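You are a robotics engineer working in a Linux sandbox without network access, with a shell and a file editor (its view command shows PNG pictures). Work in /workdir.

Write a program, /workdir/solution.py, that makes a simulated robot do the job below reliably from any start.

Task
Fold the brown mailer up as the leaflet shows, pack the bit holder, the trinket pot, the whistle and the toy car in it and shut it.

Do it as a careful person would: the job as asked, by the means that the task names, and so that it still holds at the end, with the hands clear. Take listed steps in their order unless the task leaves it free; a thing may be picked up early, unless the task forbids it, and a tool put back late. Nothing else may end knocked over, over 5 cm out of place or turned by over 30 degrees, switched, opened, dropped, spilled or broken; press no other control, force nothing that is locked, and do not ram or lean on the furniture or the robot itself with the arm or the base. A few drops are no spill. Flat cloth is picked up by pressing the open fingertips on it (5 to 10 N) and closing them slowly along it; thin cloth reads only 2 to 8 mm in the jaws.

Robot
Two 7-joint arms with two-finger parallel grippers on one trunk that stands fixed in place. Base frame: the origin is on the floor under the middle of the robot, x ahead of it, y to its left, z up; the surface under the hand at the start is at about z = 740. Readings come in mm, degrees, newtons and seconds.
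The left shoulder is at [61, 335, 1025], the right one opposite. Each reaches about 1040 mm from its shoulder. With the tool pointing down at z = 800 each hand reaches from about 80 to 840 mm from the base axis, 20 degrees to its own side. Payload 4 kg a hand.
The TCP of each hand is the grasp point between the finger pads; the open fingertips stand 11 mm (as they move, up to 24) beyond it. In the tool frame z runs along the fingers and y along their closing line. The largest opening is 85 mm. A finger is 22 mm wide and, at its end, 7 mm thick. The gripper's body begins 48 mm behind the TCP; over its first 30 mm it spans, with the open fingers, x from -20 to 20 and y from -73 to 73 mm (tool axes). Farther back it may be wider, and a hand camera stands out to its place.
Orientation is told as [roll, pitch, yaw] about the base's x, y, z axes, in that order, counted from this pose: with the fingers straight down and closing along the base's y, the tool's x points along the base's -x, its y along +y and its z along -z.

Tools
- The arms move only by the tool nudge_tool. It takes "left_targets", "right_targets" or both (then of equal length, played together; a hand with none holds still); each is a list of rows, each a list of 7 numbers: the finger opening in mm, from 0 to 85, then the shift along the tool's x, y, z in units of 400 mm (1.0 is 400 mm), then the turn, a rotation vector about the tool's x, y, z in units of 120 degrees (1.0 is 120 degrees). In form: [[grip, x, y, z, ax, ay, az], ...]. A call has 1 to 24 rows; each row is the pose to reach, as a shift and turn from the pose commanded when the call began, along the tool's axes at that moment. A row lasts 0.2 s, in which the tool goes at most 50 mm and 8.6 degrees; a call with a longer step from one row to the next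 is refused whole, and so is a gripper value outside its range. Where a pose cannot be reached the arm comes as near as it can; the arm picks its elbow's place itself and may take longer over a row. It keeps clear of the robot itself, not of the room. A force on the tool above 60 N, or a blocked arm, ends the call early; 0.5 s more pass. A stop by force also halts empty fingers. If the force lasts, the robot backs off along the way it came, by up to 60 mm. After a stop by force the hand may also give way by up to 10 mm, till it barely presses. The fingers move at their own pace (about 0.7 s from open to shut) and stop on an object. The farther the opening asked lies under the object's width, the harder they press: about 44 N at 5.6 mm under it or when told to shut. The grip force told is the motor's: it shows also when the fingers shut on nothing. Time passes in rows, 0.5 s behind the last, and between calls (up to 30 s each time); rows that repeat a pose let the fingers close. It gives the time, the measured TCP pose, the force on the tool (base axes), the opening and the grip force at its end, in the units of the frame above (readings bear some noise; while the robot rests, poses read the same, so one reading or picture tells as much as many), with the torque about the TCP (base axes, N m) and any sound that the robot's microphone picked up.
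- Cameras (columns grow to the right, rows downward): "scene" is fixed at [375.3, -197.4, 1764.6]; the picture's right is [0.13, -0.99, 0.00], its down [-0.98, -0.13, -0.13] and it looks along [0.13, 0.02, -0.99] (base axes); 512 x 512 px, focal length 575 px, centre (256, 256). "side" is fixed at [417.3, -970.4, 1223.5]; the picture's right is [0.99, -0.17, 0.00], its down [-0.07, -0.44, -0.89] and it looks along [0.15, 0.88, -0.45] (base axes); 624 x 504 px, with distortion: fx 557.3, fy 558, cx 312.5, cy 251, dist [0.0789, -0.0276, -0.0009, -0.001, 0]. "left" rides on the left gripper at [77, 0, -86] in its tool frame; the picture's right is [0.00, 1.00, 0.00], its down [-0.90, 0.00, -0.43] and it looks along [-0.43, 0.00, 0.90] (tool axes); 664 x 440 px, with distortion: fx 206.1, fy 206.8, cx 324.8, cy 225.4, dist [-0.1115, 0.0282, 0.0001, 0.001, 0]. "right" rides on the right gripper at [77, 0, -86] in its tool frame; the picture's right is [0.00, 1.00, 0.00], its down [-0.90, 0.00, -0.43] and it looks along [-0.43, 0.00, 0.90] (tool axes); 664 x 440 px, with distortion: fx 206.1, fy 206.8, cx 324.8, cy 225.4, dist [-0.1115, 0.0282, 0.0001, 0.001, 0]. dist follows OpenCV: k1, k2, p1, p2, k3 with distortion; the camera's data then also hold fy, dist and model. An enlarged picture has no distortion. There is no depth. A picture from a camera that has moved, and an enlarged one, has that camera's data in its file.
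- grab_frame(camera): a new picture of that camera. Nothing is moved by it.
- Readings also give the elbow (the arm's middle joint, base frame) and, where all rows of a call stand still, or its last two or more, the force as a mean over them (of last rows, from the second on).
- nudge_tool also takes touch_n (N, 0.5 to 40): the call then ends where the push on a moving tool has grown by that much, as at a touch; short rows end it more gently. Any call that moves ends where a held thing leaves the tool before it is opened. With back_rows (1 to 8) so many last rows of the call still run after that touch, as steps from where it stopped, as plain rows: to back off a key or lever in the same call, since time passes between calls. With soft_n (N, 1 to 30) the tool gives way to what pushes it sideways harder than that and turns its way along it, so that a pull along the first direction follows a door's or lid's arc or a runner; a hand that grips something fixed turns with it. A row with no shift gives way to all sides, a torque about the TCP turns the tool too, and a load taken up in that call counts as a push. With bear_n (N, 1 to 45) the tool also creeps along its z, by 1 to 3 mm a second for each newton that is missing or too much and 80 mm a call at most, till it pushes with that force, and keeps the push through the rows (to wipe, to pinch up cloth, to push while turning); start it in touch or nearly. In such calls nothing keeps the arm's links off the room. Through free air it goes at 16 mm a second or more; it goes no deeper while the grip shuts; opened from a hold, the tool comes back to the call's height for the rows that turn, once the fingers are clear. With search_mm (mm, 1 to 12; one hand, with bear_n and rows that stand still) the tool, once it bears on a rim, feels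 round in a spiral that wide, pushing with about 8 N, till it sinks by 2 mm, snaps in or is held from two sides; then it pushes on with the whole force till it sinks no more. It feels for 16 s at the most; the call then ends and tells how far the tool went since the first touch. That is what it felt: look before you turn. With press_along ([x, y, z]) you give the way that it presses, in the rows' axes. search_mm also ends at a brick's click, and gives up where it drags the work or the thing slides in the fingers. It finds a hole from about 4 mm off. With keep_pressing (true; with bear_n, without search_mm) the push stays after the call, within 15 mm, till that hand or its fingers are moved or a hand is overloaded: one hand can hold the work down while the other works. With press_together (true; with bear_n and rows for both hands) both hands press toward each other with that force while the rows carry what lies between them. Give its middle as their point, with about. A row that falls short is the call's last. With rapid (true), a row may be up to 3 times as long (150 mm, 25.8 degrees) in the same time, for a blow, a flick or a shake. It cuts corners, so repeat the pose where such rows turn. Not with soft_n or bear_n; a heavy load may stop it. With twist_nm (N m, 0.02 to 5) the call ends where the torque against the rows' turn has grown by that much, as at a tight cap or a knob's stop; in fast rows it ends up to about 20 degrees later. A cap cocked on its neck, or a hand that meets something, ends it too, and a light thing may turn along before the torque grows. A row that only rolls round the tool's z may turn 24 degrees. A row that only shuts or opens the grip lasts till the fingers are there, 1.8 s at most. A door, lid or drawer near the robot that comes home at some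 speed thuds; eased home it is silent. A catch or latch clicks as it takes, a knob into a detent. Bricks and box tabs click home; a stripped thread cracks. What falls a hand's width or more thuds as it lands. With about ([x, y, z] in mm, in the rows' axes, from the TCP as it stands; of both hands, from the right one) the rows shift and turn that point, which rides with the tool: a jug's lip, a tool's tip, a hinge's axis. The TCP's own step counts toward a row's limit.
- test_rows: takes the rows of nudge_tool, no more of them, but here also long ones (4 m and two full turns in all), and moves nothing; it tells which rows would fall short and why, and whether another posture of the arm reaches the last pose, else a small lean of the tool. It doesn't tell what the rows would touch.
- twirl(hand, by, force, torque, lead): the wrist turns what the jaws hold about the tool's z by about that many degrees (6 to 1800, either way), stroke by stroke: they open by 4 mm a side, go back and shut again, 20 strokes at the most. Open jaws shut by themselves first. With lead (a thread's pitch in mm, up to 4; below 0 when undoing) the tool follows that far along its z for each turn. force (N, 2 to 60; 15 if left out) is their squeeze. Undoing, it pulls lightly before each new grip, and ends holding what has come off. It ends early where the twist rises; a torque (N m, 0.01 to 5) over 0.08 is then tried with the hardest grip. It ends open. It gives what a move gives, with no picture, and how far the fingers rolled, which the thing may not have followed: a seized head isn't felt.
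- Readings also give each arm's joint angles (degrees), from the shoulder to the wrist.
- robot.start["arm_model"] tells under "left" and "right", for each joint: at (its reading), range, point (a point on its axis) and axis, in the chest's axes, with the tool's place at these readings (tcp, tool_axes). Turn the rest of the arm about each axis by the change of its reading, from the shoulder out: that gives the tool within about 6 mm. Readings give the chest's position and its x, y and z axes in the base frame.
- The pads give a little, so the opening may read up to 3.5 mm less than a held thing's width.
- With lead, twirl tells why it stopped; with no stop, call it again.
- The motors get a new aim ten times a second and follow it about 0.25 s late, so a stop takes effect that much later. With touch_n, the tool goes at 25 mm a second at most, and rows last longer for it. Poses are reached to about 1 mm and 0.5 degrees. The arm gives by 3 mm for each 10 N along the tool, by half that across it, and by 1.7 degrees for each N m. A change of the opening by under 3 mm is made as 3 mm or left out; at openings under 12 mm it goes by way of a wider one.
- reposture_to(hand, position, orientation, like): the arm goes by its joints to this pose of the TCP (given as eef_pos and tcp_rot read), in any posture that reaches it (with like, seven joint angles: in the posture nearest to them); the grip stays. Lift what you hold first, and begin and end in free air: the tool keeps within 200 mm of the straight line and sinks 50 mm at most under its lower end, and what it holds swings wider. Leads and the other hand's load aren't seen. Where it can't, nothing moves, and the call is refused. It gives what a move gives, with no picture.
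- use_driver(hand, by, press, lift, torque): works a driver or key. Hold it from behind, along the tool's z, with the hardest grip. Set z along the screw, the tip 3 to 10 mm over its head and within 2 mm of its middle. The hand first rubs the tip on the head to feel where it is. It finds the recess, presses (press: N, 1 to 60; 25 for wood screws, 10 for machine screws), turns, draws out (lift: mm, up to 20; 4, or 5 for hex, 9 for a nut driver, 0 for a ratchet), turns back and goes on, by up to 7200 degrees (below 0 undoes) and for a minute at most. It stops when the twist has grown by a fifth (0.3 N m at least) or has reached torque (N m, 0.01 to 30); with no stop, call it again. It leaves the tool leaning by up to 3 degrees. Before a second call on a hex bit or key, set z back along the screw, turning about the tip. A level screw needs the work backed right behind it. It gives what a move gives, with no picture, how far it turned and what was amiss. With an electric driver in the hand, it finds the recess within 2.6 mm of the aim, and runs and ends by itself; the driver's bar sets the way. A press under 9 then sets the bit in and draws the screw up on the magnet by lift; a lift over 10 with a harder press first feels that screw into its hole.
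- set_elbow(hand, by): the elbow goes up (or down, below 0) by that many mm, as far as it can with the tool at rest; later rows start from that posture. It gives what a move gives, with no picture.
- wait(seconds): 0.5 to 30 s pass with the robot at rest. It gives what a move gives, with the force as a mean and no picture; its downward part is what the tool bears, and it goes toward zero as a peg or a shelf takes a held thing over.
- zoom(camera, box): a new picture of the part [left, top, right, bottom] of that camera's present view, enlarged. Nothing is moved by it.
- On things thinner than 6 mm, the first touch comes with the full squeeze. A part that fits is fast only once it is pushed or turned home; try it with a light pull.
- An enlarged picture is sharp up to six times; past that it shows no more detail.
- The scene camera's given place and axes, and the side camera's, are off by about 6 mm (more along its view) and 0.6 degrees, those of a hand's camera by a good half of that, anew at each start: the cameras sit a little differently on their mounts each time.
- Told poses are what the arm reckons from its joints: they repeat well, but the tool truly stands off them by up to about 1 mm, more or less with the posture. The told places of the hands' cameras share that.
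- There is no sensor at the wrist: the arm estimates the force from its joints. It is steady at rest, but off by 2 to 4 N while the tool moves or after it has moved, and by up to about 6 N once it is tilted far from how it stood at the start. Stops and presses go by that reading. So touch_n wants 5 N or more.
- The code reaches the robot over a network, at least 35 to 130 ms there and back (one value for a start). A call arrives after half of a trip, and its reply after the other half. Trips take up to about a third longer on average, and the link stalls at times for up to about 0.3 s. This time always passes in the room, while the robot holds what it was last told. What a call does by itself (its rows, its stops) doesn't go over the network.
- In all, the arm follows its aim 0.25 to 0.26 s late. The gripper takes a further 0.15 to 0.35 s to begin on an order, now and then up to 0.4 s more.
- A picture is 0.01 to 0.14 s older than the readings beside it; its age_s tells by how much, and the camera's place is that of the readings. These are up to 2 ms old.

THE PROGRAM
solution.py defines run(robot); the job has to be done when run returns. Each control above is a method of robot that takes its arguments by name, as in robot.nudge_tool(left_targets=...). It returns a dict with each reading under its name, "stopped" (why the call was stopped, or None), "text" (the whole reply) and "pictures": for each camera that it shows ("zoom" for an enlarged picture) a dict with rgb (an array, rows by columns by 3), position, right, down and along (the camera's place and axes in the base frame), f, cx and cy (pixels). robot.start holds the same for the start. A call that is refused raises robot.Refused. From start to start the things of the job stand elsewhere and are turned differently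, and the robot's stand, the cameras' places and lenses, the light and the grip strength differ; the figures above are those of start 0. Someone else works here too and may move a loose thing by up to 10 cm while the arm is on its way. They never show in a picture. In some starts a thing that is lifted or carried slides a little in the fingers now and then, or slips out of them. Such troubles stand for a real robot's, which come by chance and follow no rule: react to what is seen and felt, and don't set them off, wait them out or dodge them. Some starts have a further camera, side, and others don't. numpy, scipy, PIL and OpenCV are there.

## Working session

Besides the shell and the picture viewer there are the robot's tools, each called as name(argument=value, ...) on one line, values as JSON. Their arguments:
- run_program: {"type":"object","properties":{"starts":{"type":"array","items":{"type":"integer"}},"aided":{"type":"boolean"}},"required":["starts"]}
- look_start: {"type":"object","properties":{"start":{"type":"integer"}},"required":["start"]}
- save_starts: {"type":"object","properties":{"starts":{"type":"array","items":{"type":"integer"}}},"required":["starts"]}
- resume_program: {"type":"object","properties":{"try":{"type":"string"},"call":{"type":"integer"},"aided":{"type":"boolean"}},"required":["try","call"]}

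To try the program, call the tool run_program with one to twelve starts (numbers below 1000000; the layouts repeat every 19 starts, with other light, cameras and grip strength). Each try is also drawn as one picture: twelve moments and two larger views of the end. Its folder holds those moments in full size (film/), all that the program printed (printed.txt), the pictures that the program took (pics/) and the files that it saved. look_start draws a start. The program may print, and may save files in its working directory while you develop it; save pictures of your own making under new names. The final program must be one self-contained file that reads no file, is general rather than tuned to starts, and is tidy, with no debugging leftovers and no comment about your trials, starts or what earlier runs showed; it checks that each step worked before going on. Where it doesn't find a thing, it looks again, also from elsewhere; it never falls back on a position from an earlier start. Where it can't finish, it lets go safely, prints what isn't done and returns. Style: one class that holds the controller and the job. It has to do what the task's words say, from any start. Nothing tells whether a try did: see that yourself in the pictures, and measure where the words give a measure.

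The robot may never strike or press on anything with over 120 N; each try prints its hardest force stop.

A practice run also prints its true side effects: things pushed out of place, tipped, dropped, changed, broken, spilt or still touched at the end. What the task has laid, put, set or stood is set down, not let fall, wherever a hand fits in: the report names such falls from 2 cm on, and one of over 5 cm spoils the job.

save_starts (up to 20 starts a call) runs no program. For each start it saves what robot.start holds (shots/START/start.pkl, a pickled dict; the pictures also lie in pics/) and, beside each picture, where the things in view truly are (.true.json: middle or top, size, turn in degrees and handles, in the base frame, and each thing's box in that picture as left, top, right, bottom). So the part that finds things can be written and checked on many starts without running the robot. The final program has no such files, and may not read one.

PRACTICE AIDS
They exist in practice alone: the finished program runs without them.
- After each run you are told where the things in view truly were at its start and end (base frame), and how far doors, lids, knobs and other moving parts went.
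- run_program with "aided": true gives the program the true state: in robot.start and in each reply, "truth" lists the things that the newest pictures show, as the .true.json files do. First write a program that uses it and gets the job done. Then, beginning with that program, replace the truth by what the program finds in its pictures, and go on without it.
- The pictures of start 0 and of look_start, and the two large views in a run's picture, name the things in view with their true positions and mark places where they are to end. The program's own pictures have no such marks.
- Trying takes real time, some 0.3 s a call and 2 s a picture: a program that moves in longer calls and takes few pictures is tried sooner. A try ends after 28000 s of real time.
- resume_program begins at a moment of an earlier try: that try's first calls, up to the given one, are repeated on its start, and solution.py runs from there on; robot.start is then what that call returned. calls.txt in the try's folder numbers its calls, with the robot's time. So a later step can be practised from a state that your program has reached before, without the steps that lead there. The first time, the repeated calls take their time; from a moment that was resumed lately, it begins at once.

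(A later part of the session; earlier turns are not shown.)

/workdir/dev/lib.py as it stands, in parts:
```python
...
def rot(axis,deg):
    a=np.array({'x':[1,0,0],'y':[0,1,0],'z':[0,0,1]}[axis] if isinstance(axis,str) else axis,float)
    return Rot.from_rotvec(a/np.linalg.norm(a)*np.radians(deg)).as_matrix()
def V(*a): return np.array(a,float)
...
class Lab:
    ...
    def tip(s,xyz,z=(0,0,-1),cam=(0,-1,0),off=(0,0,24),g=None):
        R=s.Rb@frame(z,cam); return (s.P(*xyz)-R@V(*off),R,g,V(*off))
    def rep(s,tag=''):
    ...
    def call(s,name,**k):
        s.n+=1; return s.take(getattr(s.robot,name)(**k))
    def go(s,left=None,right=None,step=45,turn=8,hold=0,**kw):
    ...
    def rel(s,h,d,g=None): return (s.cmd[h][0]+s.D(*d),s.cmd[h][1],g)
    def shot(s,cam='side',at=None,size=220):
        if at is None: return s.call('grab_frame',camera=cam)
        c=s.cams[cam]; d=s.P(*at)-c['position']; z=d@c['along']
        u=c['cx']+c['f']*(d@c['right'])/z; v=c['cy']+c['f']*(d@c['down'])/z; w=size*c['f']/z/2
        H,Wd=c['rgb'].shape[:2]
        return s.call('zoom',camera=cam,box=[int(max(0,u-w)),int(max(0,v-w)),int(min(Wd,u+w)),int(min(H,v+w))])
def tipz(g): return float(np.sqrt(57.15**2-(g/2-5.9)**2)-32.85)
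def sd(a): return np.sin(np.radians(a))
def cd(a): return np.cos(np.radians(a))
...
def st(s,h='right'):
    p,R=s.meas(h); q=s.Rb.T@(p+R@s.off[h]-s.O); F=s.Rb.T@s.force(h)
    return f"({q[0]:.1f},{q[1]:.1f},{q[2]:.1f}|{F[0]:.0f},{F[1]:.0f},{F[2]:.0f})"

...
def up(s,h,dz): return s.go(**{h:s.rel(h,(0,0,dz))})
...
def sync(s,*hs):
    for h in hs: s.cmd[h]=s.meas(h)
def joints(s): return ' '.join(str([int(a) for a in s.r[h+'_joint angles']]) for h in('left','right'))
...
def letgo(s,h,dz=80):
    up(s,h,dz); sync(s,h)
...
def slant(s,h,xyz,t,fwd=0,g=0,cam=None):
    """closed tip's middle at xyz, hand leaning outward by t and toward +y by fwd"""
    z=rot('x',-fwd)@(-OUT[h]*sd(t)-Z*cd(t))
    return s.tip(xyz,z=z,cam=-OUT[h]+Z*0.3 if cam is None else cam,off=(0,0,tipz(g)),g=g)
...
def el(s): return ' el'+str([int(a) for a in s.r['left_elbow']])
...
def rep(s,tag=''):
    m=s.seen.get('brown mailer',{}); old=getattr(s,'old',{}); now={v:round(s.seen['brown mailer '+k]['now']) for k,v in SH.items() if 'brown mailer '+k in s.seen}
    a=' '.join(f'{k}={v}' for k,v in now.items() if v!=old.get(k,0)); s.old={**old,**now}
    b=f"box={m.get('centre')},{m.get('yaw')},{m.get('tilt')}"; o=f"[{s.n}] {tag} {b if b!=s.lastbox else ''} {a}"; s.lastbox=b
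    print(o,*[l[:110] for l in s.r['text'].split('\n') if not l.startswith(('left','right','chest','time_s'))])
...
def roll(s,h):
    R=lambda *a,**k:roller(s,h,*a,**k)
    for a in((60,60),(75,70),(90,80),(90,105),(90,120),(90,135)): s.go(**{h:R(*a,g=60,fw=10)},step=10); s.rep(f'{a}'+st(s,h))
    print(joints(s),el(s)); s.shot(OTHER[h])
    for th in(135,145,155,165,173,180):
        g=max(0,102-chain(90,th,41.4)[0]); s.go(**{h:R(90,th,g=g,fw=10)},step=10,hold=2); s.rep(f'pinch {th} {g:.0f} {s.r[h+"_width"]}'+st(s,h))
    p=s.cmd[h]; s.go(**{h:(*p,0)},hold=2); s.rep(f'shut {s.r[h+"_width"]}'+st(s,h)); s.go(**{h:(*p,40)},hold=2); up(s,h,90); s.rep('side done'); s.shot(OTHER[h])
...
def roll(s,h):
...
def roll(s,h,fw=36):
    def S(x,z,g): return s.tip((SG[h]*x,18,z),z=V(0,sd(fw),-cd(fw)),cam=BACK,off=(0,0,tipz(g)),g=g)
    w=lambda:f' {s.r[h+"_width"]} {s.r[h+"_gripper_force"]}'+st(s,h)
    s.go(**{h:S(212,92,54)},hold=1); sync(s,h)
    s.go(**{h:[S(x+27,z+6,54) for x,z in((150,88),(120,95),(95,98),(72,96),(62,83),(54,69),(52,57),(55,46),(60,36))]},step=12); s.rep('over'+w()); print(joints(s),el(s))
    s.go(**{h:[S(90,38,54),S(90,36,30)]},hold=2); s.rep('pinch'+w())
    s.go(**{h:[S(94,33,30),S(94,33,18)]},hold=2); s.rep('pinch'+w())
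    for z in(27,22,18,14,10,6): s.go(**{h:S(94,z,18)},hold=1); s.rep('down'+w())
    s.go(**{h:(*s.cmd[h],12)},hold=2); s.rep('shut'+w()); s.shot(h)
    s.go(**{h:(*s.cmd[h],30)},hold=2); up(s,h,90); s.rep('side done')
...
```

resume_program(try="037_start11", call=95, aided=true)

```text
start 11: the program ran to its end; ended at 262 s after 25 calls; force stops 0; side effects: none; picture: runs/042_start11/film.png
truly, at the start (base frame, mm): brown mailer middle [428.0, -128.0, 741.0], turned -88.0 degrees; bit holder middle [482.0, 169.0, 753.0], turned -90.0 degrees; brown mailer inside top [432.0, -128.0, 743.0], turned -88.0 degrees; trinket pot middle [580.0, 148.0, 753.0], turned -83.0 degrees; whistle middle [531.0, 188.0, 752.0], turned -98.0 degrees; toy car middle [641.0, 170.0, 754.0], turned -87.0 degrees; order tray middle [556.0, 170.0, 746.0], turned -93.0 degrees; brown mailer right back ear middle [522.0, -246.0, 741.0], turned to 0.0 degrees (shut 90.0, open 0.0); brown mailer right outer wall middle [433.0, -255.0, 741.0], turned to 0.0 degrees (shut 90.0, open 0.0); brown mailer right wall top middle [435.0, -287.0, 741.0], turned to 0.0 degrees (shut 90.0, open 0.0); brown mailer back wall middle [518.0, -124.0, 741.0], turned to -0.0 degrees (shut 90.0, open 0.0); brown mailer right inner wall middle [436.0, -319.0, 741.0], turned to 0.0 degrees (shut 90.0, open 0.0); brown mailer right lid wing middle [613.0, -228.0, 741.0], turned to 0.0 degrees (shut 90.0, open 0.0); brown mailer left inner wall middle [419.0, 64.0, 741.0], turned to 0.0 degrees (shut 90.0, open 0.0); brown mailer lid middle [607.0, -120.0, 741.0], turned to -0.0 degrees (shut 90.0, open 0.0); brown mailer right front ear middle [344.0, -254.0, 741.0], turned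 to 0.0 degrees (shut 90.0, open 0.0)
truly, at the end (base frame, mm): brown mailer middle [521.0, -171.0, 741.0], turned -82.0 degrees; bit holder middle [482.0, 169.0, 753.0], turned -90.0 degrees; brown mailer inside top [525.0, -170.0, 743.0], turned -82.0 degrees; trinket pot middle [580.0, 148.0, 753.0], turned -83.0 degrees; whistle middle [531.0, 188.0, 752.0], turned -98.0 degrees; toy car middle [641.0, 170.0, 754.0], turned -87.0 degrees; brown mailer left inner wall middle [503.0, -44.0, 814.0], turned to 65.8 degrees (shut 90.0, open 0.0); brown mailer left wall top middle [501.0, -32.0, 787.0], turned to 6.0 degrees (shut 90.0, open 0.0); brown mailer left front ear middle [465.0, -76.0, 774.0], turned to 75.6 degrees (shut 90.0, open 0.0); brown mailer left back ear middle [549.0, -63.0, 775.0], turned to 73.1 degrees (shut 90.0, open 0.0); brown mailer left outer wall middle [504.0, -54.0, 763.0], turned to 46.8 degrees (shut 90.0, open 0.0); brown mailer right lid wing middle [641.0, -263.0, 851.0], turned to 1.1 degrees (shut 90.0, open 0.0); brown mailer right front ear middle [493.0, -278.0, 774.0], turned to 75.0 degrees (shut 90.0, open 0.0); brown mailer right back ear middle [578.0, -267.0, 775.0], turned to 73.0 degrees (shut 90.0, open 0.0); brown mailer left lid wing middle [611.0, -49.0, 851.0], turned to 0.3 degrees (shut 90.0, open 0.0); brown mailer right outer wall middle [538.0, -297.0, 742.0], turned to 0.0 degrees (shut 90.0, open 0.0)
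truly, parts that move: brown mailer right back ear turns from 90 (shut) to 0 (open) degrees: 0 at the start, 0 to 73.6 on the way, 73 at the end; brown mailer right outer wall turns from 90 (shut) to 0 (open) degrees: 0 at the start, 0 to 0.4 on the way, 0 at the end; brown mailer right wall top turns from 90 (shut) to 0 (open) degrees: 0 at the start, 0 to 0 on the way, 0 at the end; brown mailer back wall turns from 90 (shut) to 0 (open) degrees: -0 at the start, -0 to 92.2 on the way, 92.2 at the end; brown mailer right inner wall turns from 90 (shut) to 0 (open) degrees: 0 at the start, 0 to 0 on the way, -0 at the end; brown mailer right lid wing turns from 90 (shut) to 0 (open) degrees: 0 at the start, 0 to 1.1 on the way, 1.1 at the end; brown mailer left inner wall turns from 90 (shut) to 0 (open) degrees: 0 at the start, 0 to 113.5 on the way, 65.8 at the end; brown mailer lid turns from 90 (shut) to 0 (open) degrees: -0 at the start, -0 to -0 on the way, -0 at the end
[2] up(-104.6,-4.2,74.5|-3,-1,5) box=[522.0, -170.0, 741.0],-83.0,0 LBe=89 RBe=73 LFe=89 RFe=75 Rw=1 Lo=73 Lt=14 Li=64
[3] ridge(-103.8,-4.3,68.3|-2,-1,6)  Lo=71 Lt=17 Li=84
[4] ridge(-98.9,-4.3,66.7|-4,-1,6)  Lo=75 Li=92
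[5] ridge(-93.2,-4.1,64.8|-4,-1,9)  Lo=80 Li=100
[6] ridge(-89.0,-3.1,61.5|-4,0,11)  RBe=74 Li=106
[7] ridge(-84.9,-2.8,58.6|-3,-2,15)  Lo=81 Li=109
[8] ridge(-81.5,-2.3,56.8|-2,-1,18)  Lt=15 Li=111
[10] off box=[521.0, -167.0, 742.0],-82.0,0 RBe=70 RFe=73 Lo=47 Lt=6 Li=66
[12] over 60.8 7.2(-93.5,-1.0,43.2|-10,2,8) box=[522.0, -171.0, 741.0],-82.0,0 RBe=72 RFe=75 Lo=46 Lt=12 Li=110
[13] pinch 38.7 4.4(-90.1,-2.9,33.4|-2,3,4)  Lo=54 Li=108
[14] pinch 39.0 5.1(-90.6,-2.6,31.4|1,3,8)  Lo=53
[15] down 40.0 5.7(-90.9,-2.4,28.7|2,1,12)  RBe=73
[16] shut 40.0 5.7(-91.6,-2.0,28.0|1,1,12)  RFe=76 Lo=52 Li=109
[20] down 47.4 5.4(-94.5,-1.9,22.3|-6,-2,14)  LBe=88 Lo=46 Lt=13
[21] open  LFe=88 Lo=41 Li=111
[23] side done box=[522.0, -171.0, 742.0],-82.0,0 Lt=6 Li=66
[24] free box=[521.0, -171.0, 741.0],-82.0,0 LBe=73 LFe=76 RFe=75 Lo=47
```

```bash
cd /workdir; cat > dev/e12.py <<'EOF'
def run(robot):
    s=Lab(robot); s.O=V(522,-170,740); s.Rb=rot('z',-83); s.show=''; h='left'; s.grip[h]=0; s.off[h]=V(0,0,24); s.carry=1
    for i in range(7):
        r=s.go(left=s.rel(h,(0,0,-3.5)),hold=1); s.rep(f'down {s.r["left_width"]} {s.r["left_gripper_force"]}'+st(s,h))
        if r['stopped']: break
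    s.carry=0; s.go(left=s.rel(h,(0,0,0),g=40),hold=2); s.rep('open'); up(s,h,90); s.rep('side done'); s.shot(h)
EOF
cat dev/lib.py dev/e12.py > solution.py
```

```text
(no output)
```

resume_program(try="038_start11", call=116, aided=true)

```text
start 11: the program ran to its end; ended at 256 s after 10 calls; force stops 0; side effects: order box right front ear is still touched; order box right back ear is still touched; picture: runs/043_start11/film.png
truly, at the start (base frame, mm): brown mailer middle [428.0, -128.0, 741.0], turned -88.0 degrees; bit holder middle [482.0, 169.0, 753.0], turned -90.0 degrees; brown mailer inside top [432.0, -128.0, 743.0], turned -88.0 degrees; trinket pot middle [580.0, 148.0, 753.0], turned -83.0 degrees; whistle middle [531.0, 188.0, 752.0], turned -98.0 degrees; toy car middle [641.0, 170.0, 754.0], turned -87.0 degrees; order tray middle [556.0, 170.0, 746.0], turned -93.0 degrees; brown mailer right back ear middle [522.0, -246.0, 741.0], turned to 0.0 degrees (shut 90.0, open 0.0); brown mailer right outer wall middle [433.0, -255.0, 741.0], turned to 0.0 degrees (shut 90.0, open 0.0); brown mailer right wall top middle [435.0, -287.0, 741.0], turned to 0.0 degrees (shut 90.0, open 0.0); brown mailer back wall middle [518.0, -124.0, 741.0], turned to -0.0 degrees (shut 90.0, open 0.0); brown mailer right inner wall middle [436.0, -319.0, 741.0], turned to 0.0 degrees (shut 90.0, open 0.0); brown mailer right lid wing middle [613.0, -228.0, 741.0], turned to 0.0 degrees (shut 90.0, open 0.0); brown mailer left inner wall middle [419.0, 64.0, 741.0], turned to 0.0 degrees (shut 90.0, open 0.0); brown mailer lid middle [607.0, -120.0, 741.0], turned to -0.0 degrees (shut 90.0, open 0.0); brown mailer right front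 ear middle [344.0, -254.0, 741.0], turned to 0.0 degrees (shut 90.0, open 0.0)
truly, at the end (base frame, mm): brown mailer middle [521.0, -169.0, 744.0], turned -82.0 degrees; bit holder middle [482.0, 169.0, 753.0], turned -90.0 degrees; brown mailer inside top [525.0, -169.0, 746.0], turned -82.0 degrees; trinket pot middle [580.0, 148.0, 753.0], turned -83.0 degrees; whistle middle [531.0, 188.0, 752.0], turned -98.0 degrees; toy car middle [641.0, 170.0, 754.0], turned -87.0 degrees; brown mailer left wall top middle [508.0, -74.0, 808.0], turned to 43.9 degrees (shut 90.0, open 0.0); brown mailer left inner wall middle [511.0, -92.0, 786.0], turned to 103.5 degrees (shut 90.0, open 0.0); brown mailer right back ear middle [569.0, -267.0, 768.0], turned to 73.5 degrees (shut 90.0, open 0.0); brown mailer left outer wall middle [508.0, -72.0, 776.0], turned to 88.1 degrees (shut 90.0, open 0.0); brown mailer right front ear middle [501.0, -275.0, 768.0], turned to 75.7 degrees (shut 90.0, open 0.0); brown mailer right outer wall middle [538.0, -296.0, 742.0], turned to 1.8 degrees (shut 90.0, open 0.0); brown mailer right wall top middle [542.0, -328.0, 742.0], turned to 0.0 degrees (shut 90.0, open 0.0); brown mailer right lid wing middle [608.0, -271.0, 859.0], turned to 1.1 degrees (shut 90.0, open 0.0); brown mailer left lid wing middle [580.0, -56.0, 865.0], turned to 0.3 degrees (shut 90.0, open 0.0); brown mailer right inner wall middle [546.0, -359.0, 742.0], turned to -0.0 degrees (shut 90.0, open 0.0)
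truly, parts that move: brown mailer right back ear turns from 90 (shut) to 0 (open) degrees: 0 at the start, 0 to 73.6 on the way, 73.5 at the end; brown mailer right outer wall turns from 90 (shut) to 0 (open) degrees: 0 at the start, 0 to 1.8 on the way, 1.8 at the end; brown mailer right wall top turns from 90 (shut) to 0 (open) degrees: 0 at the start, 0 to 0 on the way, 0 at the end; brown mailer back wall turns from 90 (shut) to 0 (open) degrees: -0 at the start, -0 to 91.6 on the way, 91.6 at the end; brown mailer right inner wall turns from 90 (shut) to 0 (open) degrees: 0 at the start, 0 to 0 on the way, -0 at the end; brown mailer right lid wing turns from 90 (shut) to 0 (open) degrees: 0 at the start, 0 to 1.1 on the way, 1.1 at the end; brown mailer left inner wall turns from 90 (shut) to 0 (open) degrees: 0 at the start, 0 to 131.2 on the way, 103.5 at the end; brown mailer lid turns from 90 (shut) to 0 (open) degrees: -0 at the start, -0 to -0 on the way, -0 at the end
[1] down 9.3 25.9(-95.2,-3.3,10.0|-10,-6,22) box=[522.0, -170.0, 741.0],-83.0,0 F=92 RBe=74 RFe=75 Rw=1 Lo=90 Lt=59 Li=121
[2] down 9.3 26.1(-95.2,-3.3,10.0|-12,-8,28)  Li=120
[3] down 9.3 26.1(-95.2,-3.3,10.0|-13,-10,33)  Lt=60
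[4] down 9.6 26.3(-95.1,-2.8,8.2|-15,-11,36)  Li=119
[5] down 9.6 25.8(-94.7,-1.7,5.2|-14,-10,36)  
[6] down 9.6 25.5(-94.7,-1.7,5.0|-15,-11,42)  Lt=61
[7] down 9.6 25.4(-94.7,-1.6,4.8|-18,-13,48)  Li=118
[8] open  B=92 Lt=50 Li=114
[9] side done box=[521.0, -169.0, 744.0],-82.0,2 RFe=76 Lo=88 Lt=44 Li=104 Ro=2
```

```bash
cd /workdir; ls runs/038_start11/pics runs/041_start11/pics runs/043_start11/pics | grep png; python3 - <<'EOF'
from PIL import Image
import glob
a=Image.open(sorted(glob.glob('runs/041_start11/pics/*right.png'))[-1]).crop((232,130,432,330)).resize((800,800),Image.LANCZOS)
b=Image.open(sorted(glob.glob('runs/038_start11/pics/*left.png'))[-1]).crop((170,130,470,430)).resize((800,800),Image.LANCZOS)
W=Image.new('RGB',(1600,800)); W.paste(a,(0,0)); W.paste(b,(800,0)); W.save('pics/m.png')
EOF
```

```text
148_left.png
151_left.png
146_left.png
150_right.png
160_left.png
```

View /workdir/pics/m.png

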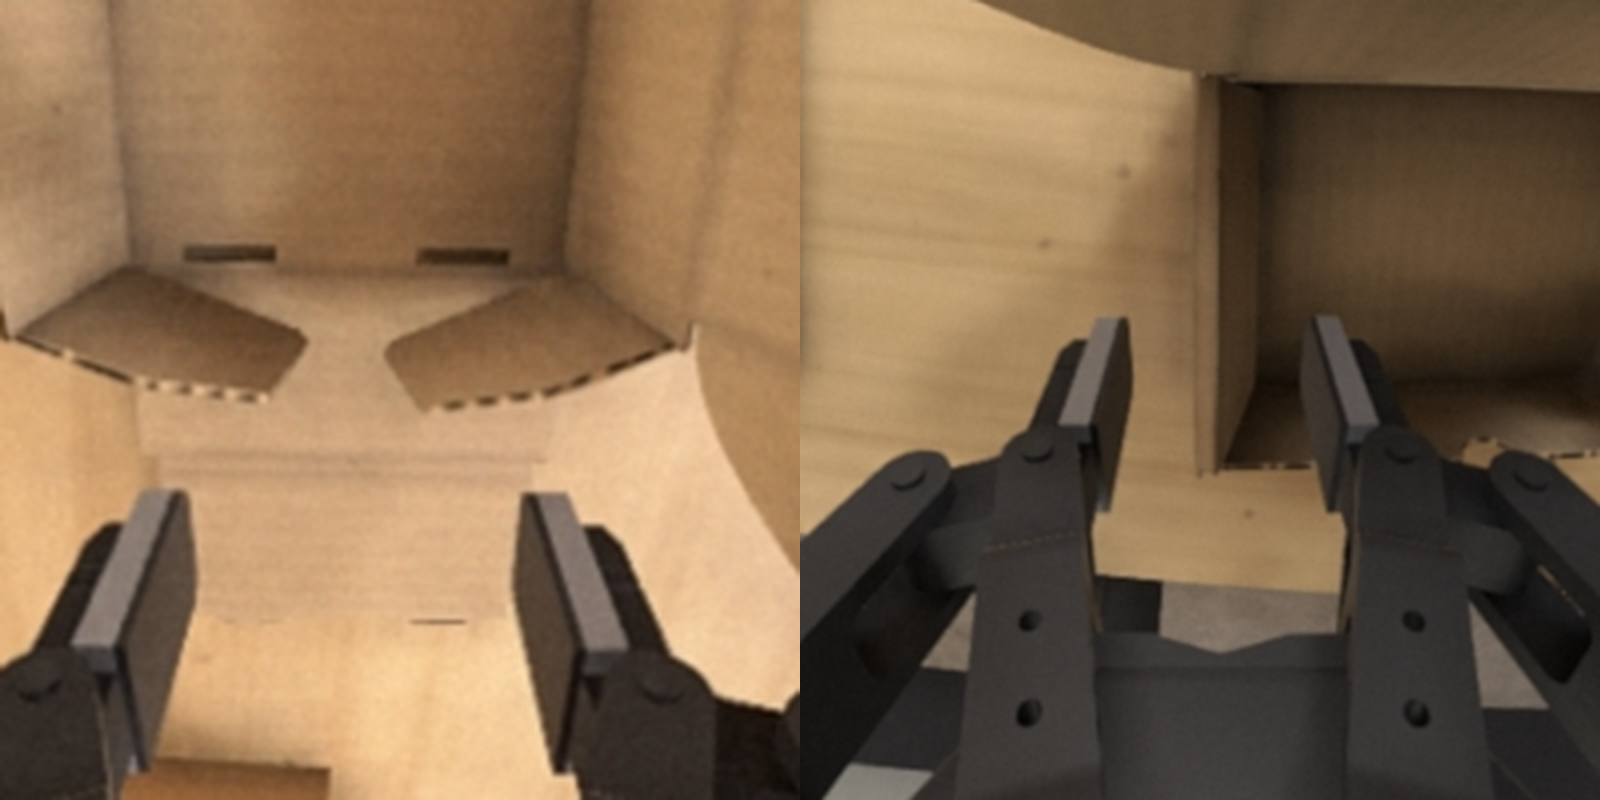

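```bash
cd /workdir; cat > dev/e12.py <<'EOF'
def run(robot):
    s=Lab(robot); s.O=V(522,-170,740); s.Rb=rot('z',-83); s.show=''; h='left'; s.grip[h]=0; s.off[h]=V(0,0,24); s.carry=1
    for i in range(7):
        r=s.go(left=s.rel(h,(0.5,0,-3)),hold=1); s.rep(f'down {s.r["left_width"]}'+st(s,h))
        if r['stopped']: break
    s.carry=0; up(s,h,60); s.rep('side done'); letgo(s,'right'); s.rep('free')
EOF
cat dev/lib.py dev/e12.py > solution.py
```

```text
(no output)
```

resume_program(try="039_start11", call=128, aided=true)

```text
start 11: the program ran to its end; ended at 265 s after 10 calls; force stops 0; side effects: none; picture: runs/044_start11/film.png
truly, at the start (base frame, mm): brown mailer middle [428.0, -128.0, 741.0], turned -88.0 degrees; bit holder middle [482.0, 169.0, 753.0], turned -90.0 degrees; brown mailer inside top [432.0, -128.0, 743.0], turned -88.0 degrees; trinket pot middle [580.0, 148.0, 753.0], turned -83.0 degrees; whistle middle [531.0, 188.0, 752.0], turned -98.0 degrees; toy car middle [641.0, 170.0, 754.0], turned -87.0 degrees; order tray middle [556.0, 170.0, 746.0], turned -93.0 degrees; brown mailer right back ear middle [522.0, -246.0, 741.0], turned to 0.0 degrees (shut 90.0, open 0.0); brown mailer right outer wall middle [433.0, -255.0, 741.0], turned to 0.0 degrees (shut 90.0, open 0.0); brown mailer right wall top middle [435.0, -287.0, 741.0], turned to 0.0 degrees (shut 90.0, open 0.0); brown mailer back wall middle [518.0, -124.0, 741.0], turned to -0.0 degrees (shut 90.0, open 0.0); brown mailer right inner wall middle [436.0, -319.0, 741.0], turned to 0.0 degrees (shut 90.0, open 0.0); brown mailer right lid wing middle [613.0, -228.0, 741.0], turned to 0.0 degrees (shut 90.0, open 0.0); brown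 mailer left inner wall middle [419.0, 64.0, 741.0], turned to 0.0 degrees (shut 90.0, open 0.0); brown mailer lid middle [607.0, -120.0, 741.0], turned to -0.0 degrees (shut 90.0, open 0.0); brown mailer right front ear middle [344.0, -254.0, 741.0], turned to 0.0 degrees (shut 90.0, open 0.0)
truly, at the end (base frame, mm): brown mailer middle [522.0, -137.0, 741.0], turned -87.0 degrees; bit holder middle [482.0, 169.0, 753.0], turned -90.0 degrees; brown mailer inside top [526.0, -137.0, 743.0], turned -87.0 degrees; trinket pot middle [580.0, 148.0, 753.0], turned -83.0 degrees; whistle middle [531.0, 188.0, 752.0], turned -98.0 degrees; toy car middle [641.0, 170.0, 754.0], turned -87.0 degrees; brown mailer left inner wall middle [515.0, -29.0, 801.0], turned to 75.2 degrees (shut 90.0, open 0.0); brown mailer right lid wing middle [630.0, -239.0, 853.0], turned to 1.1 degrees (shut 90.0, open 0.0); brown mailer left wall top middle [513.0, -2.0, 790.0], turned to 37.6 degrees (shut 90.0, open 0.0); brown mailer front wall middle [454.0, -141.0, 770.0], turned to 77.2 degrees (shut 90.0, open 0.0); brown mailer left outer wall middle [515.0, -21.0, 764.0], turned to 50.3 degrees (shut 90.0, open 0.0); brown mailer right back ear middle [573.0, -244.0, 774.0], turned to 58.7 degrees (shut 90.0, open 0.0); brown mailer lid middle [624.0, -131.0, 851.0], turned to -14.0 degrees (shut 90.0, open 0.0); brown mailer back wall middle [590.0, -133.0, 770.0], turned to 76.8 degrees (shut 90.0, open 0.0); brown mailer right front ear middle [484.0, -248.0, 774.0], turned to 60.2 degrees (shut 90.0, open 0.0); brown mailer left lid wing middle [618.0, -23.0, 853.0], turned to 0.3 degrees (shut 90.0, open 0.0)
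truly, parts that move: brown mailer right back ear turns from 90 (shut) to 0 (open) degrees: 0 at the start, 0 to 73.4 on the way, 58.7 at the end; brown mailer right outer wall turns from 90 (shut) to 0 (open) degrees: 0 at the start, 0 to 9.2 on the way, 2 at the end; brown mailer right wall top turns from 90 (shut) to 0 (open) degrees: 0 at the start, 0 to 0.3 on the way, 0.3 at the end; brown mailer back wall turns from 90 (shut) to 0 (open) degrees: -0 at the start, -0 to 76.8 on the way, 76.8 at the end; brown mailer right inner wall turns from 90 (shut) to 0 (open) degrees: 0 at the start, 0 to 0 on the way, 0 at the end; brown mailer right lid wing turns from 90 (shut) to 0 (open) degrees: 0 at the start, 0 to 1.1 on the way, 1.1 at the end; brown mailer left inner wall turns from 90 (shut) to 0 (open) degrees: 0 at the start, 0 to 116 on the way, 75.2 at the end; brown mailer lid turns from 90 (shut) to 0 (open) degrees: -0 at the start, -14 to -0 on the way, -14 at the end
[1] down 0.0(-89.4,-3.5,63.6|-9,-7,26) box=[522.0, -170.0, 741.0],-83.0,0 RBe=73 RFe=75 Rw=1 Lo=90 Lt=65 Li=94 Ro=1
[2] down 0.0(-89.5,-3.4,63.4|-11,-9,31)  Lt=66 Li=93
[3] down 0.0(-89.4,-3.4,63.3|-13,-10,36)  Lt=67
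[4] down 0.0(-89.4,-3.4,62.9|-14,-11,41)  Lt=68
[5] down 0.0(-89.4,-3.4,62.8|-16,-12,44)  Lt=69
[6] down 0.0(-89.3,-3.3,62.6|-17,-13,49)  Lt=70
[7] down 0.0(-84.1,-3.4,29.3|2,-1,-1) box=[522.0, -163.0, 742.0],-84.0,0 F=92 RBe=66 RFe=70 Lt=64 Li=114 Ro=0
[8] side done box=[520.0, -140.0, 757.0],-86.0,9 F=88 RBe=61 RFe=63 Lo=51 Lt=38 Li=78 Ro=9
[10] free box=[522.0, -137.0, 741.0],-87.0,0 B=77 F=77 RBe=59 RFe=60 lid=-14 Lo=50 Li=75
```

```bash
cd /workdir; cat > dev/e12.py <<'EOF'
def run(robot):
    s=Lab(robot); s.O=V(522,-170,740); s.Rb=rot('z',-83); s.show=''; h='left'; s.grip[h]=0; s.off[h]=V(0,0,24); s.carry=1; s.off['right']=V(0,0,tipz(s.grip['right']))
    s.shot('right'); s.shot('left'); s.go(left=s.rel(h,(0.5,0,-3)),hold=1); s.rep('down'+st(s,h)+st(s))
    for i in range(6):
        s.go(right=s.rel('right',(0,0,2)),hold=1); s.rep(f'ease {s.r["right_width"]}'+st(s,h)+st(s))
    for i in range(3): s.go(left=s.rel(h,(0,0,-3)),hold=1); s.rep('down'+st(s,h))
    s.shot('left'); s.carry=0; up(s,h,60); s.rep('side done'); letgo(s,'right'); s.rep('free')
EOF
cat dev/lib.py dev/e12.py > solution.py
```

```text
(no output)
```

resume_program(try="039_start11", call=128, aided=true)

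```text
start 11: the program ran to its end; ended at 268 s after 15 calls; force stops 0; side effects: none; picture: runs/045_start11/film.png
truly, at the start (base frame, mm): brown mailer middle [428.0, -128.0, 741.0], turned -88.0 degrees; bit holder middle [482.0, 169.0, 753.0], turned -90.0 degrees; brown mailer inside top [432.0, -128.0, 743.0], turned -88.0 degrees; trinket pot middle [580.0, 148.0, 753.0], turned -83.0 degrees; whistle middle [531.0, 188.0, 752.0], turned -98.0 degrees; toy car middle [641.0, 170.0, 754.0], turned -87.0 degrees; order tray middle [556.0, 170.0, 746.0], turned -93.0 degrees; brown mailer right back ear middle [522.0, -246.0, 741.0], turned to 0.0 degrees (shut 90.0, open 0.0); brown mailer right outer wall middle [433.0, -255.0, 741.0], turned to 0.0 degrees (shut 90.0, open 0.0); brown mailer right wall top middle [435.0, -287.0, 741.0], turned to 0.0 degrees (shut 90.0, open 0.0); brown mailer back wall middle [518.0, -124.0, 741.0], turned to -0.0 degrees (shut 90.0, open 0.0); brown mailer right inner wall middle [436.0, -319.0, 741.0], turned to 0.0 degrees (shut 90.0, open 0.0); brown mailer right lid wing middle [613.0, -228.0, 741.0], turned to 0.0 degrees (shut 90.0, open 0.0); brown mailer left inner wall middle [419.0, 64.0, 741.0], turned to 0.0 degrees (shut 90.0, open 0.0); brown mailer lid middle [607.0, -120.0, 741.0], turned to -0.0 degrees (shut 90.0, open 0.0); brown mailer right front ear middle [344.0, -254.0, 741.0], turned to 0.0 degrees (shut 90.0, open 0.0)
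truly, at the end (base frame, mm): brown mailer middle [523.0, -171.0, 741.0], turned -83.0 degrees; bit holder middle [482.0, 169.0, 753.0], turned -90.0 degrees; brown mailer inside top [527.0, -170.0, 743.0], turned -83.0 degrees; trinket pot middle [580.0, 148.0, 753.0], turned -83.0 degrees; whistle middle [531.0, 188.0, 752.0], turned -98.0 degrees; toy car middle [641.0, 170.0, 754.0], turned -87.0 degrees; brown mailer left inner wall middle [510.0, -64.0, 801.0], turned to 75.3 degrees (shut 90.0, open 0.0); brown mailer left wall top middle [506.0, -37.0, 790.0], turned to 37.5 degrees (shut 90.0, open 0.0); brown mailer left front ear middle [469.0, -75.0, 774.0], turned to 76.9 degrees (shut 90.0, open 0.0); brown mailer right lid wing middle [638.0, -266.0, 852.0], turned to 1.0 degrees (shut 90.0, open 0.0); brown mailer left back ear middle [552.0, -65.0, 775.0], turned to 76.6 degrees (shut 90.0, open 0.0); brown mailer left lid wing middle [612.0, -51.0, 852.0], turned to 0.3 degrees (shut 90.0, open 0.0); brown mailer left outer wall middle [508.0, -55.0, 764.0], turned to 50.9 degrees (shut 90.0, open 0.0); brown mailer right front ear middle [493.0, -280.0, 774.0], turned to 67.7 degrees (shut 90.0, open 0.0); brown mailer right back ear middle [579.0, -271.0, 774.0], turned to 64.3 degrees (shut 90.0, open 0.0); brown mailer lid middle [625.0, -158.0, 851.0], turned to -14.9 degrees (shut 90.0, open 0.0)
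truly, parts that move: brown mailer right back ear turns from 90 (shut) to 0 (open) degrees: 0 at the start, 0 to 73.4 on the way, 64.3 at the end; brown mailer right outer wall turns from 90 (shut) to 0 (open) degrees: 0 at the start, 0 to 0.6 on the way, 0.5 at the end; brown mailer right wall top turns from 90 (shut) to 0 (open) degrees: 0 at the start, 0 to 0 on the way, 0 at the end; brown mailer back wall turns from 90 (shut) to 0 (open) degrees: -0 at the start, -0 to -0 on the way, -0 at the end; brown mailer right inner wall turns from 90 (shut) to 0 (open) degrees: 0 at the start, 0 to 0 on the way, -0 at the end; brown mailer right lid wing turns from 90 (shut) to 0 (open) degrees: 0 at the start, 0 to 1.1 on the way, 1 at the end; brown mailer left inner wall turns from 90 (shut) to 0 (open) degrees: 0 at the start, 0 to 95.1 on the way, 75.3 at the end; brown mailer lid turns from 90 (shut) to 0 (open) degrees: -0 at the start, -14.9 to -0 on the way, -14.9 at the end
[3] down(-89.4,-3.5,63.6|-9,-8,26)(103.7,1.0,48.4|-1,-0,20) box=[522.0, -170.0, 741.0],-83.0,0 RBe=73 RFe=75 Rw=1 Lo=90 Lt=65 Li=94 Ro=1
[4] ease 54.4(-89.5,-3.4,63.5|-9,-7,26)(103.6,-0.7,47.6|-1,-2,16)  RBe=72 Lt=66 Li=93
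[5] ease 54.7(-89.5,-3.4,63.4|-9,-8,26)(104.1,-0.8,47.4|0,-1,11)  RBe=71 RFe=74 Lt=67 Li=92
[6] ease 54.4(-89.6,-3.4,63.4|-9,-8,26)(104.1,-0.8,47.6|1,-0,8)  
[7] ease 54.1(-89.5,-3.3,63.3|-9,-8,26)(104.7,-0.4,47.9|1,-1,5)  RBe=70 RFe=73 Lt=68 Li=91
[8] ease 53.1(-89.5,-3.3,63.3|-9,-7,26)(104.9,-0.8,49.9|2,-0,6)  RBe=68 RFe=71 Ro=0
STOP 9 stopped in row 2 (right hand): the held thing left the tool; the commanded pose is now the measured one
[9] ease 52.5(-89.8,-3.4,62.0|-2,-1,1)(104.5,0.3,53.5|-0,2,6) box=[523.0, -171.0, 741.0],-83.0,0 RBe=64 RFe=68 Lo=60 Lt=40 Li=80 stopped in row 2 (right hand): the held thing left the tool; the commanded pose is now the measured one
[10] down(-89.2,-2.7,62.1|-2,-1,4)  Lo=58
[11] down(-89.2,-2.7,61.9|-3,-2,7)  
[12] down(-88.9,-2.6,61.8|-5,-3,12)  
[14] side done box=[523.0, -171.0, 742.0],-83.0,0 LBe=86 Lt=39 Li=78
[15] free box=[523.0, -171.0, 741.0],-83.0,0 F=77 LBe=77 lid=-15 Lo=51 Lt=38 Li=75
```

```bash
cd /workdir; ls runs/045_start11/pics | grep png; python3 - <<'EOF'
from PIL import Image
import glob
L=sorted(glob.glob('runs/045_start11/pics/*left.png'))
a=Image.open(sorted(glob.glob('runs/045_start11/pics/*right.png'))[-1]).crop((112,0,552,440)).resize((800,800),Image.LANCZOS)
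b=Image.open(L[0]).crop((170,0,570,400)).resize((800,800),Image.LANCZOS)
W=Image.new('RGB',(1600,800)); W.paste(a,(0,0)); W.paste(b,(800,0)); W.save('pics/m.png')
EOF
```

```text
165_right.png
166_left.png
178_left.png
```

View /workdir/pics/m.png

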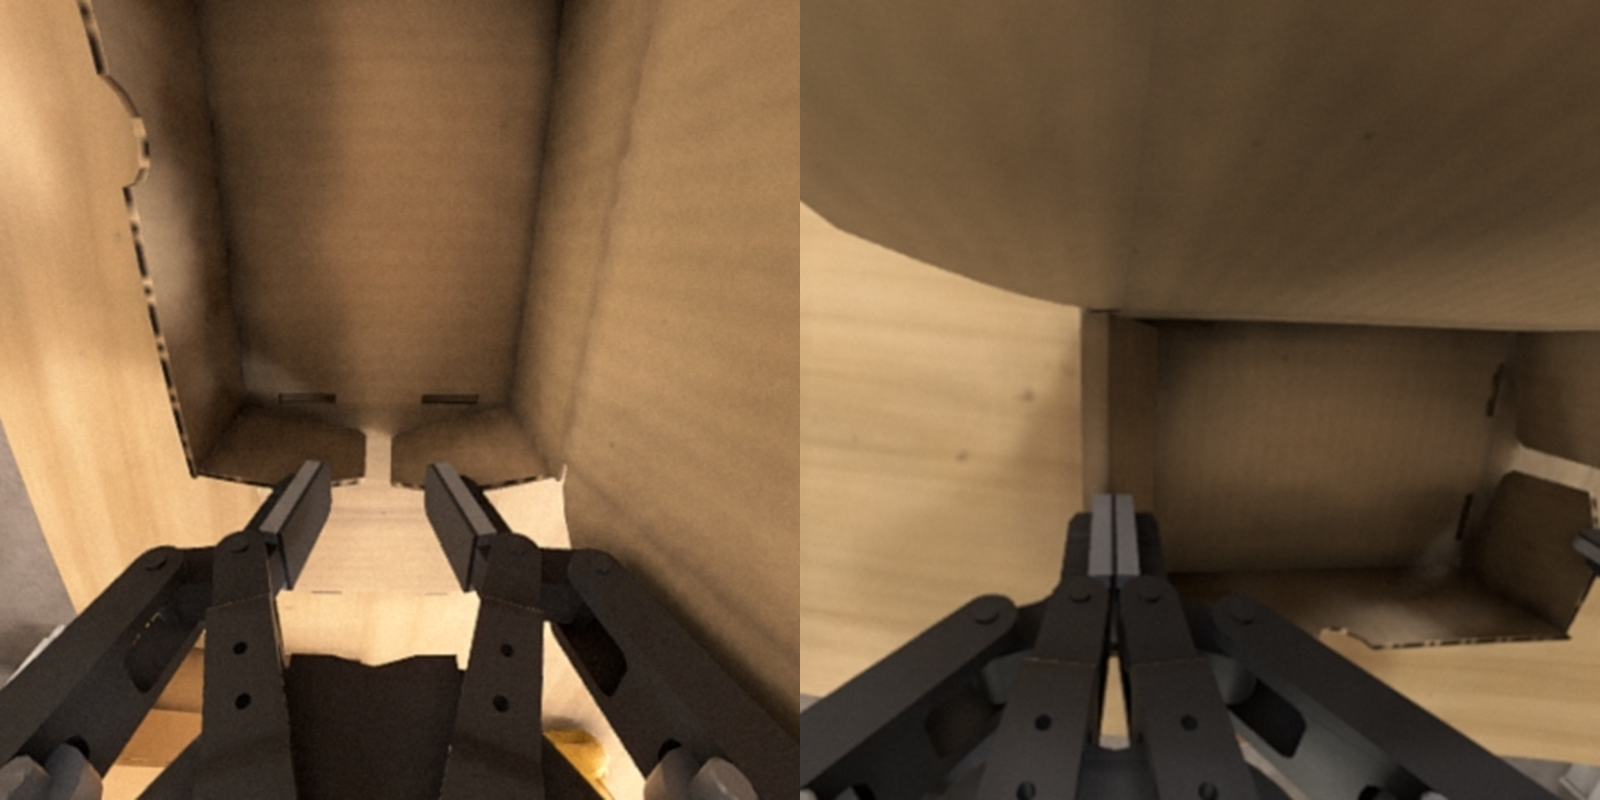

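```bash
cd /workdir; cat >> dev/lib.py <<'EOF'
def ridge(s,h):
    S=lambda x,z,t:slant(s,h,(SG[h]*x,-4,z),t,-10,cam=BACK)
    s.go(**{h:S(190,75,45)},hold=1); sync(s,h)
    s.go(**{h:[S(165,55,45),S(144,52,45),S(131,60,45),S(115,66,45),S(96,67,45)]},step=12); s.rep('up'+st(s,h)); print(joints(s),el(s))
    for a in((94,66,30),(93,64,15),(93,61,0),(93,57,0),(93,53,0),(93,49,0)): s.go(**{h:S(*a)},hold=1); s.rep('ridge'+st(s,h))
    s.call('wait',seconds=4); s.go(**{h:[S(94,64,0),S(100,72,0),S(130,90,0),S(160,120,0)]},step=15); s.rep('off')
EOF
cat > dev/e12.py <<'EOF'
def run(robot):
    s=Lab(robot); s.O=V(522,-170,740); s.Rb=rot('z',-83); s.show=''; h='left'; s.off[h]=V(0,0,24); s.off['right']=V(0,0,tipz(s.grip['right']))
    s.rep('start'+st(s)); s.go(right=(*s.rel('right',(0,0,-1))[:2],),hold=1); s.rep('held'+st(s))
    ridge(s,h); roll(s,h); letgo(s,'right'); s.rep('free'); s.shot('right')
EOF
cat dev/lib.py dev/e12.py > solution.py
```

```text
(no output)
```

resume_program(try="037_start11", call=94, aided=true)

```text
start 11: the program ran to its end; ended at 260 s after 23 calls; force stops 0; side effects: none; picture: runs/046_start11/film.png
truly, at the start (base frame, mm): brown mailer middle [428.0, -128.0, 741.0], turned -88.0 degrees; bit holder middle [482.0, 169.0, 753.0], turned -90.0 degrees; brown mailer inside top [432.0, -128.0, 743.0], turned -88.0 degrees; trinket pot middle [580.0, 148.0, 753.0], turned -83.0 degrees; whistle middle [531.0, 188.0, 752.0], turned -98.0 degrees; toy car middle [641.0, 170.0, 754.0], turned -87.0 degrees; order tray middle [556.0, 170.0, 746.0], turned -93.0 degrees; brown mailer right back ear middle [522.0, -246.0, 741.0], turned to 0.0 degrees (shut 90.0, open 0.0); brown mailer right outer wall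 middle [433.0, -255.0, 741.0], turned to 0.0 degrees (shut 90.0, open 0.0); brown mailer right wall top middle [435.0, -287.0, 741.0], turned to 0.0 degrees (shut 90.0, open 0.0); brown mailer back wall middle [518.0, -124.0, 741.0], turned to -0.0 degrees (shut 90.0, open 0.0); brown mailer right inner wall middle [436.0, -319.0, 741.0], turned to 0.0 degrees (shut 90.0, open 0.0); brown mailer right lid wing middle [613.0, -228.0, 741.0], turned to 0.0 degrees (shut 90.0, open 0.0); brown mailer left inner wall middle [419.0, 64.0, 741.0], turned to 0.0 degrees (shut 90.0, open 0.0); brown mailer lid middle [607.0, -120.0, 741.0], turned to -0.0 degrees (shut 90.0, open 0.0); brown mailer right front ear middle [344.0, -254.0, 741.0], turned to 0.0 degrees (shut 90.0, open 0.0)
truly, at the end (base frame, mm): brown mailer middle [523.0, -182.0, 741.0], turned -82.0 degrees; bit holder middle [482.0, 169.0, 753.0], turned -90.0 degrees; brown mailer inside top [527.0, -182.0, 743.0], turned -82.0 degrees; trinket pot middle [580.0, 148.0, 753.0], turned -83.0 degrees; whistle middle [531.0, 188.0, 752.0], turned -98.0 degrees; toy car middle [641.0, 170.0, 754.0], turned -87.0 degrees; brown mailer left inner wall middle [505.0, -57.0, 809.0], turned to 35.4 degrees (shut 90.0, open 0.0); brown mailer left wall top middle [503.0, -41.0, 783.0], turned to 49.4 degrees (shut 90.0, open 0.0); brown mailer left front ear middle [467.0, -87.0, 774.0], turned to 75.6 degrees (shut 90.0, open 0.0); brown mailer left back ear middle [552.0, -73.0, 775.0], turned to 70.8 degrees (shut 90.0, open 0.0); brown mailer left outer wall middle [506.0, -63.0, 760.0], turned to 40.4 degrees (shut 90.0, open 0.0); brown mailer left lid wing middle [613.0, -60.0, 851.0], turned to 0.3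 degrees (shut 90.0, open 0.0); brown mailer right lid wing middle [642.0, -275.0, 851.0], turned to 1.1 degrees (shut 90.0, open 0.0); brown mailer right back ear middle [579.0, -278.0, 775.0], turned to 73.8 degrees (shut 90.0, open 0.0); brown mailer right front ear middle [495.0, -289.0, 774.0], turned to 75.0 degrees (shut 90.0, open 0.0); brown mailer lid middle [627.0, -168.0, 850.0], turned to -14.3 degrees (shut 90.0, open 0.0)
truly, parts that move: brown mailer right back ear turns from 90 (shut) to 0 (open) degrees: 0 at the start, 0 to 85.6 on the way, 73.8 at the end; brown mailer right outer wall turns from 90 (shut) to 0 (open) degrees: 0 at the start, 0 to 0.1 on the way, 0 at the end; brown mailer right wall top turns from 90 (shut) to 0 (open) degrees: 0 at the start, 0 to 0 on the way, 0 at the end; brown mailer back wall turns from 90 (shut) to 0 (open) degrees: -0 at the start, -0 to 88 on the way, 88 at the end; brown mailer right inner wall turns from 90 (shut) to 0 (open) degrees: 0 at the start, 0 to 0 on the way, -0 at the end; brown mailer right lid wing turns from 90 (shut) to 0 (open) degrees: 0 at the start, 0 to 1.1 on the way, 1.1 at the end; brown mailer left inner wall turns from 90 (shut) to 0 (open) degrees: 0 at the start, 0 to 65.2 on the way, 35.4 at the end; brown mailer lid turns from 90 (shut) to 0 (open) degrees: -0 at the start, -14.3 to -0 on the way, -14.3 at the end
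[0] start(104.3,0.8,53.9|0,1,7) box=[522.0, -170.0, 741.0],-83.0,0 B=86 RBe=73 RFe=75 Rw=1 Lo=37 Lt=6 Li=35
[1] held(104.3,0.7,53.8|1,1,7)  
[3] up(-97.8,-3.2,67.1|-7,-2,1) box=[522.0, -171.0, 742.0],-83.0,0 LBe=90 RBe=74 LFe=90 Lo=90 Lt=9
[18, 44, -9, 112, -107, 28, 68] [-5, 40, -19, 98, 18, 44, 74]  el[342, 243, 1325]
[4] ridge(-94.6,-3.4,68.0|-6,-2,3) box=[522.0, -174.0, 741.0],-83.0,0 RBe=76 RFe=78 Lt=11 Li=36
[5] ridge(-93.5,-3.0,68.8|-6,-2,4) box=[523.0, -175.0, 741.0],-83.0,0 RBe=77 Lt=12 Li=38
[6] ridge(-92.6,-3.0,68.7|-6,-2,12)  Lt=16 Li=42
[7] ridge(-92.0,-2.7,68.6|-7,-1,16)  Lt=20 Li=45
[8] ridge(-89.1,-2.8,66.5|-4,-1,18)  Lt=45 Li=44
[9] ridge(-87.6,-2.5,63.0|-1,-2,19)  Lt=82 Li=36
[11] off  B=88 Lt=50 Li=35
[13] over 60.2 6.3(-91.8,-1.2,43.1|-9,0,11) box=[524.0, -179.0, 741.0],-83.0,0 LBe=84 RBe=82 LFe=86 RFe=83 Lo=43 Lt=83 Li=37
[14] pinch 38.4 4.8(-89.1,-3.3,32.5|-1,2,4) box=[523.0, -182.0, 741.0],-82.0,0 RBe=86 LFe=83 RFe=87 Lo=37 Lt=77 Li=46
[15] pinch 38.4 4.1(-92.2,-3.2,29.8|0,1,7)  Lo=34 Li=48
[16] down 39.7 6.8(-92.5,-2.7,26.9|0,0,10)  Lo=33
[17] shut 39.7 6.4(-93.3,-2.7,26.0|-0,1,8)  Lo=32
[18] down 41.6 4.9(-93.6,-2.0,21.5|-1,1,10)  Li=49
[19] open  LFe=82 Lo=31 Lt=76
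[21] side done  LFe=83 Lt=49 Li=35
[22] free  LBe=71 RBe=74 LFe=76 RFe=75 lid=-14 Lo=40
```

```bash
cd /workdir; cat >> dev/lib.py <<'EOF'
def ridge(s,h):
    S=lambda x,z,t:slant(s,h,(SG[h]*x,-4,z),t,-10,cam=BACK)
    s.go(**{h:S(190,75,35)},hold=1); sync(s,h)
    s.go(**{h:[S(165,55,35),S(146,52,35),S(133,59,35),S(117,65,30),S(102,66,20),S(99,64,10)]},step=12); s.rep('up'+st(s,h)); print(joints(s),el(s))
    for a in((97,60,0),(95,56,0),(93,52,0),(93,48,0)): s.go(**{h:S(*a)},hold=1); s.rep('ridge'+st(s,h))
    s.call('wait',seconds=4); s.go(**{h:[S(95,62,0),S(102,70,0),S(130,75,0),S(165,80,0)]},step=15); s.rep('off')
def roll(s,h,fw=10):
    def S(x,z,g): return s.tip((SG[h]*(x+g/2),-4,z),z=V(0,sd(fw),-cd(fw)),cam=BACK,off=(0,0,tipz(g)),g=g)
    w=lambda:f' {s.r[h+"_width"]} {s.r[h+"_gripper_force"]}'+st(s,h)
    s.go(**{h:[S(165,80,50),S(150,77,50)]},hold=1)
    s.go(**{h:[S(x,z,50) for x,z in((124,77),(92,78),(68,72),(56,62),(53,50))]},step=12); s.rep('over'+w())
    for A in((200,210),(220,230),(240,250),(258,265)):
        s.go(**{h:[S(91.4+38*cd(a),60.5+38*sd(a),10-38*cd(a)) for a in A]},step=4,hold=1); s.rep('pinch'+w())
    s.go(**{h:S(90,21,9)},hold=2); s.rep('shut'+w())
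    s.go(**{h:S(90,15,9)},hold=2); s.rep('down'+w())
    s.go(**{h:(*s.cmd[h],50)},hold=2); s.rep('open'); s.shot(h); up(s,h,90); s.rep('side done')
EOF
cat dev/lib.py dev/e12.py > solution.py
```

```text
(no output)
```

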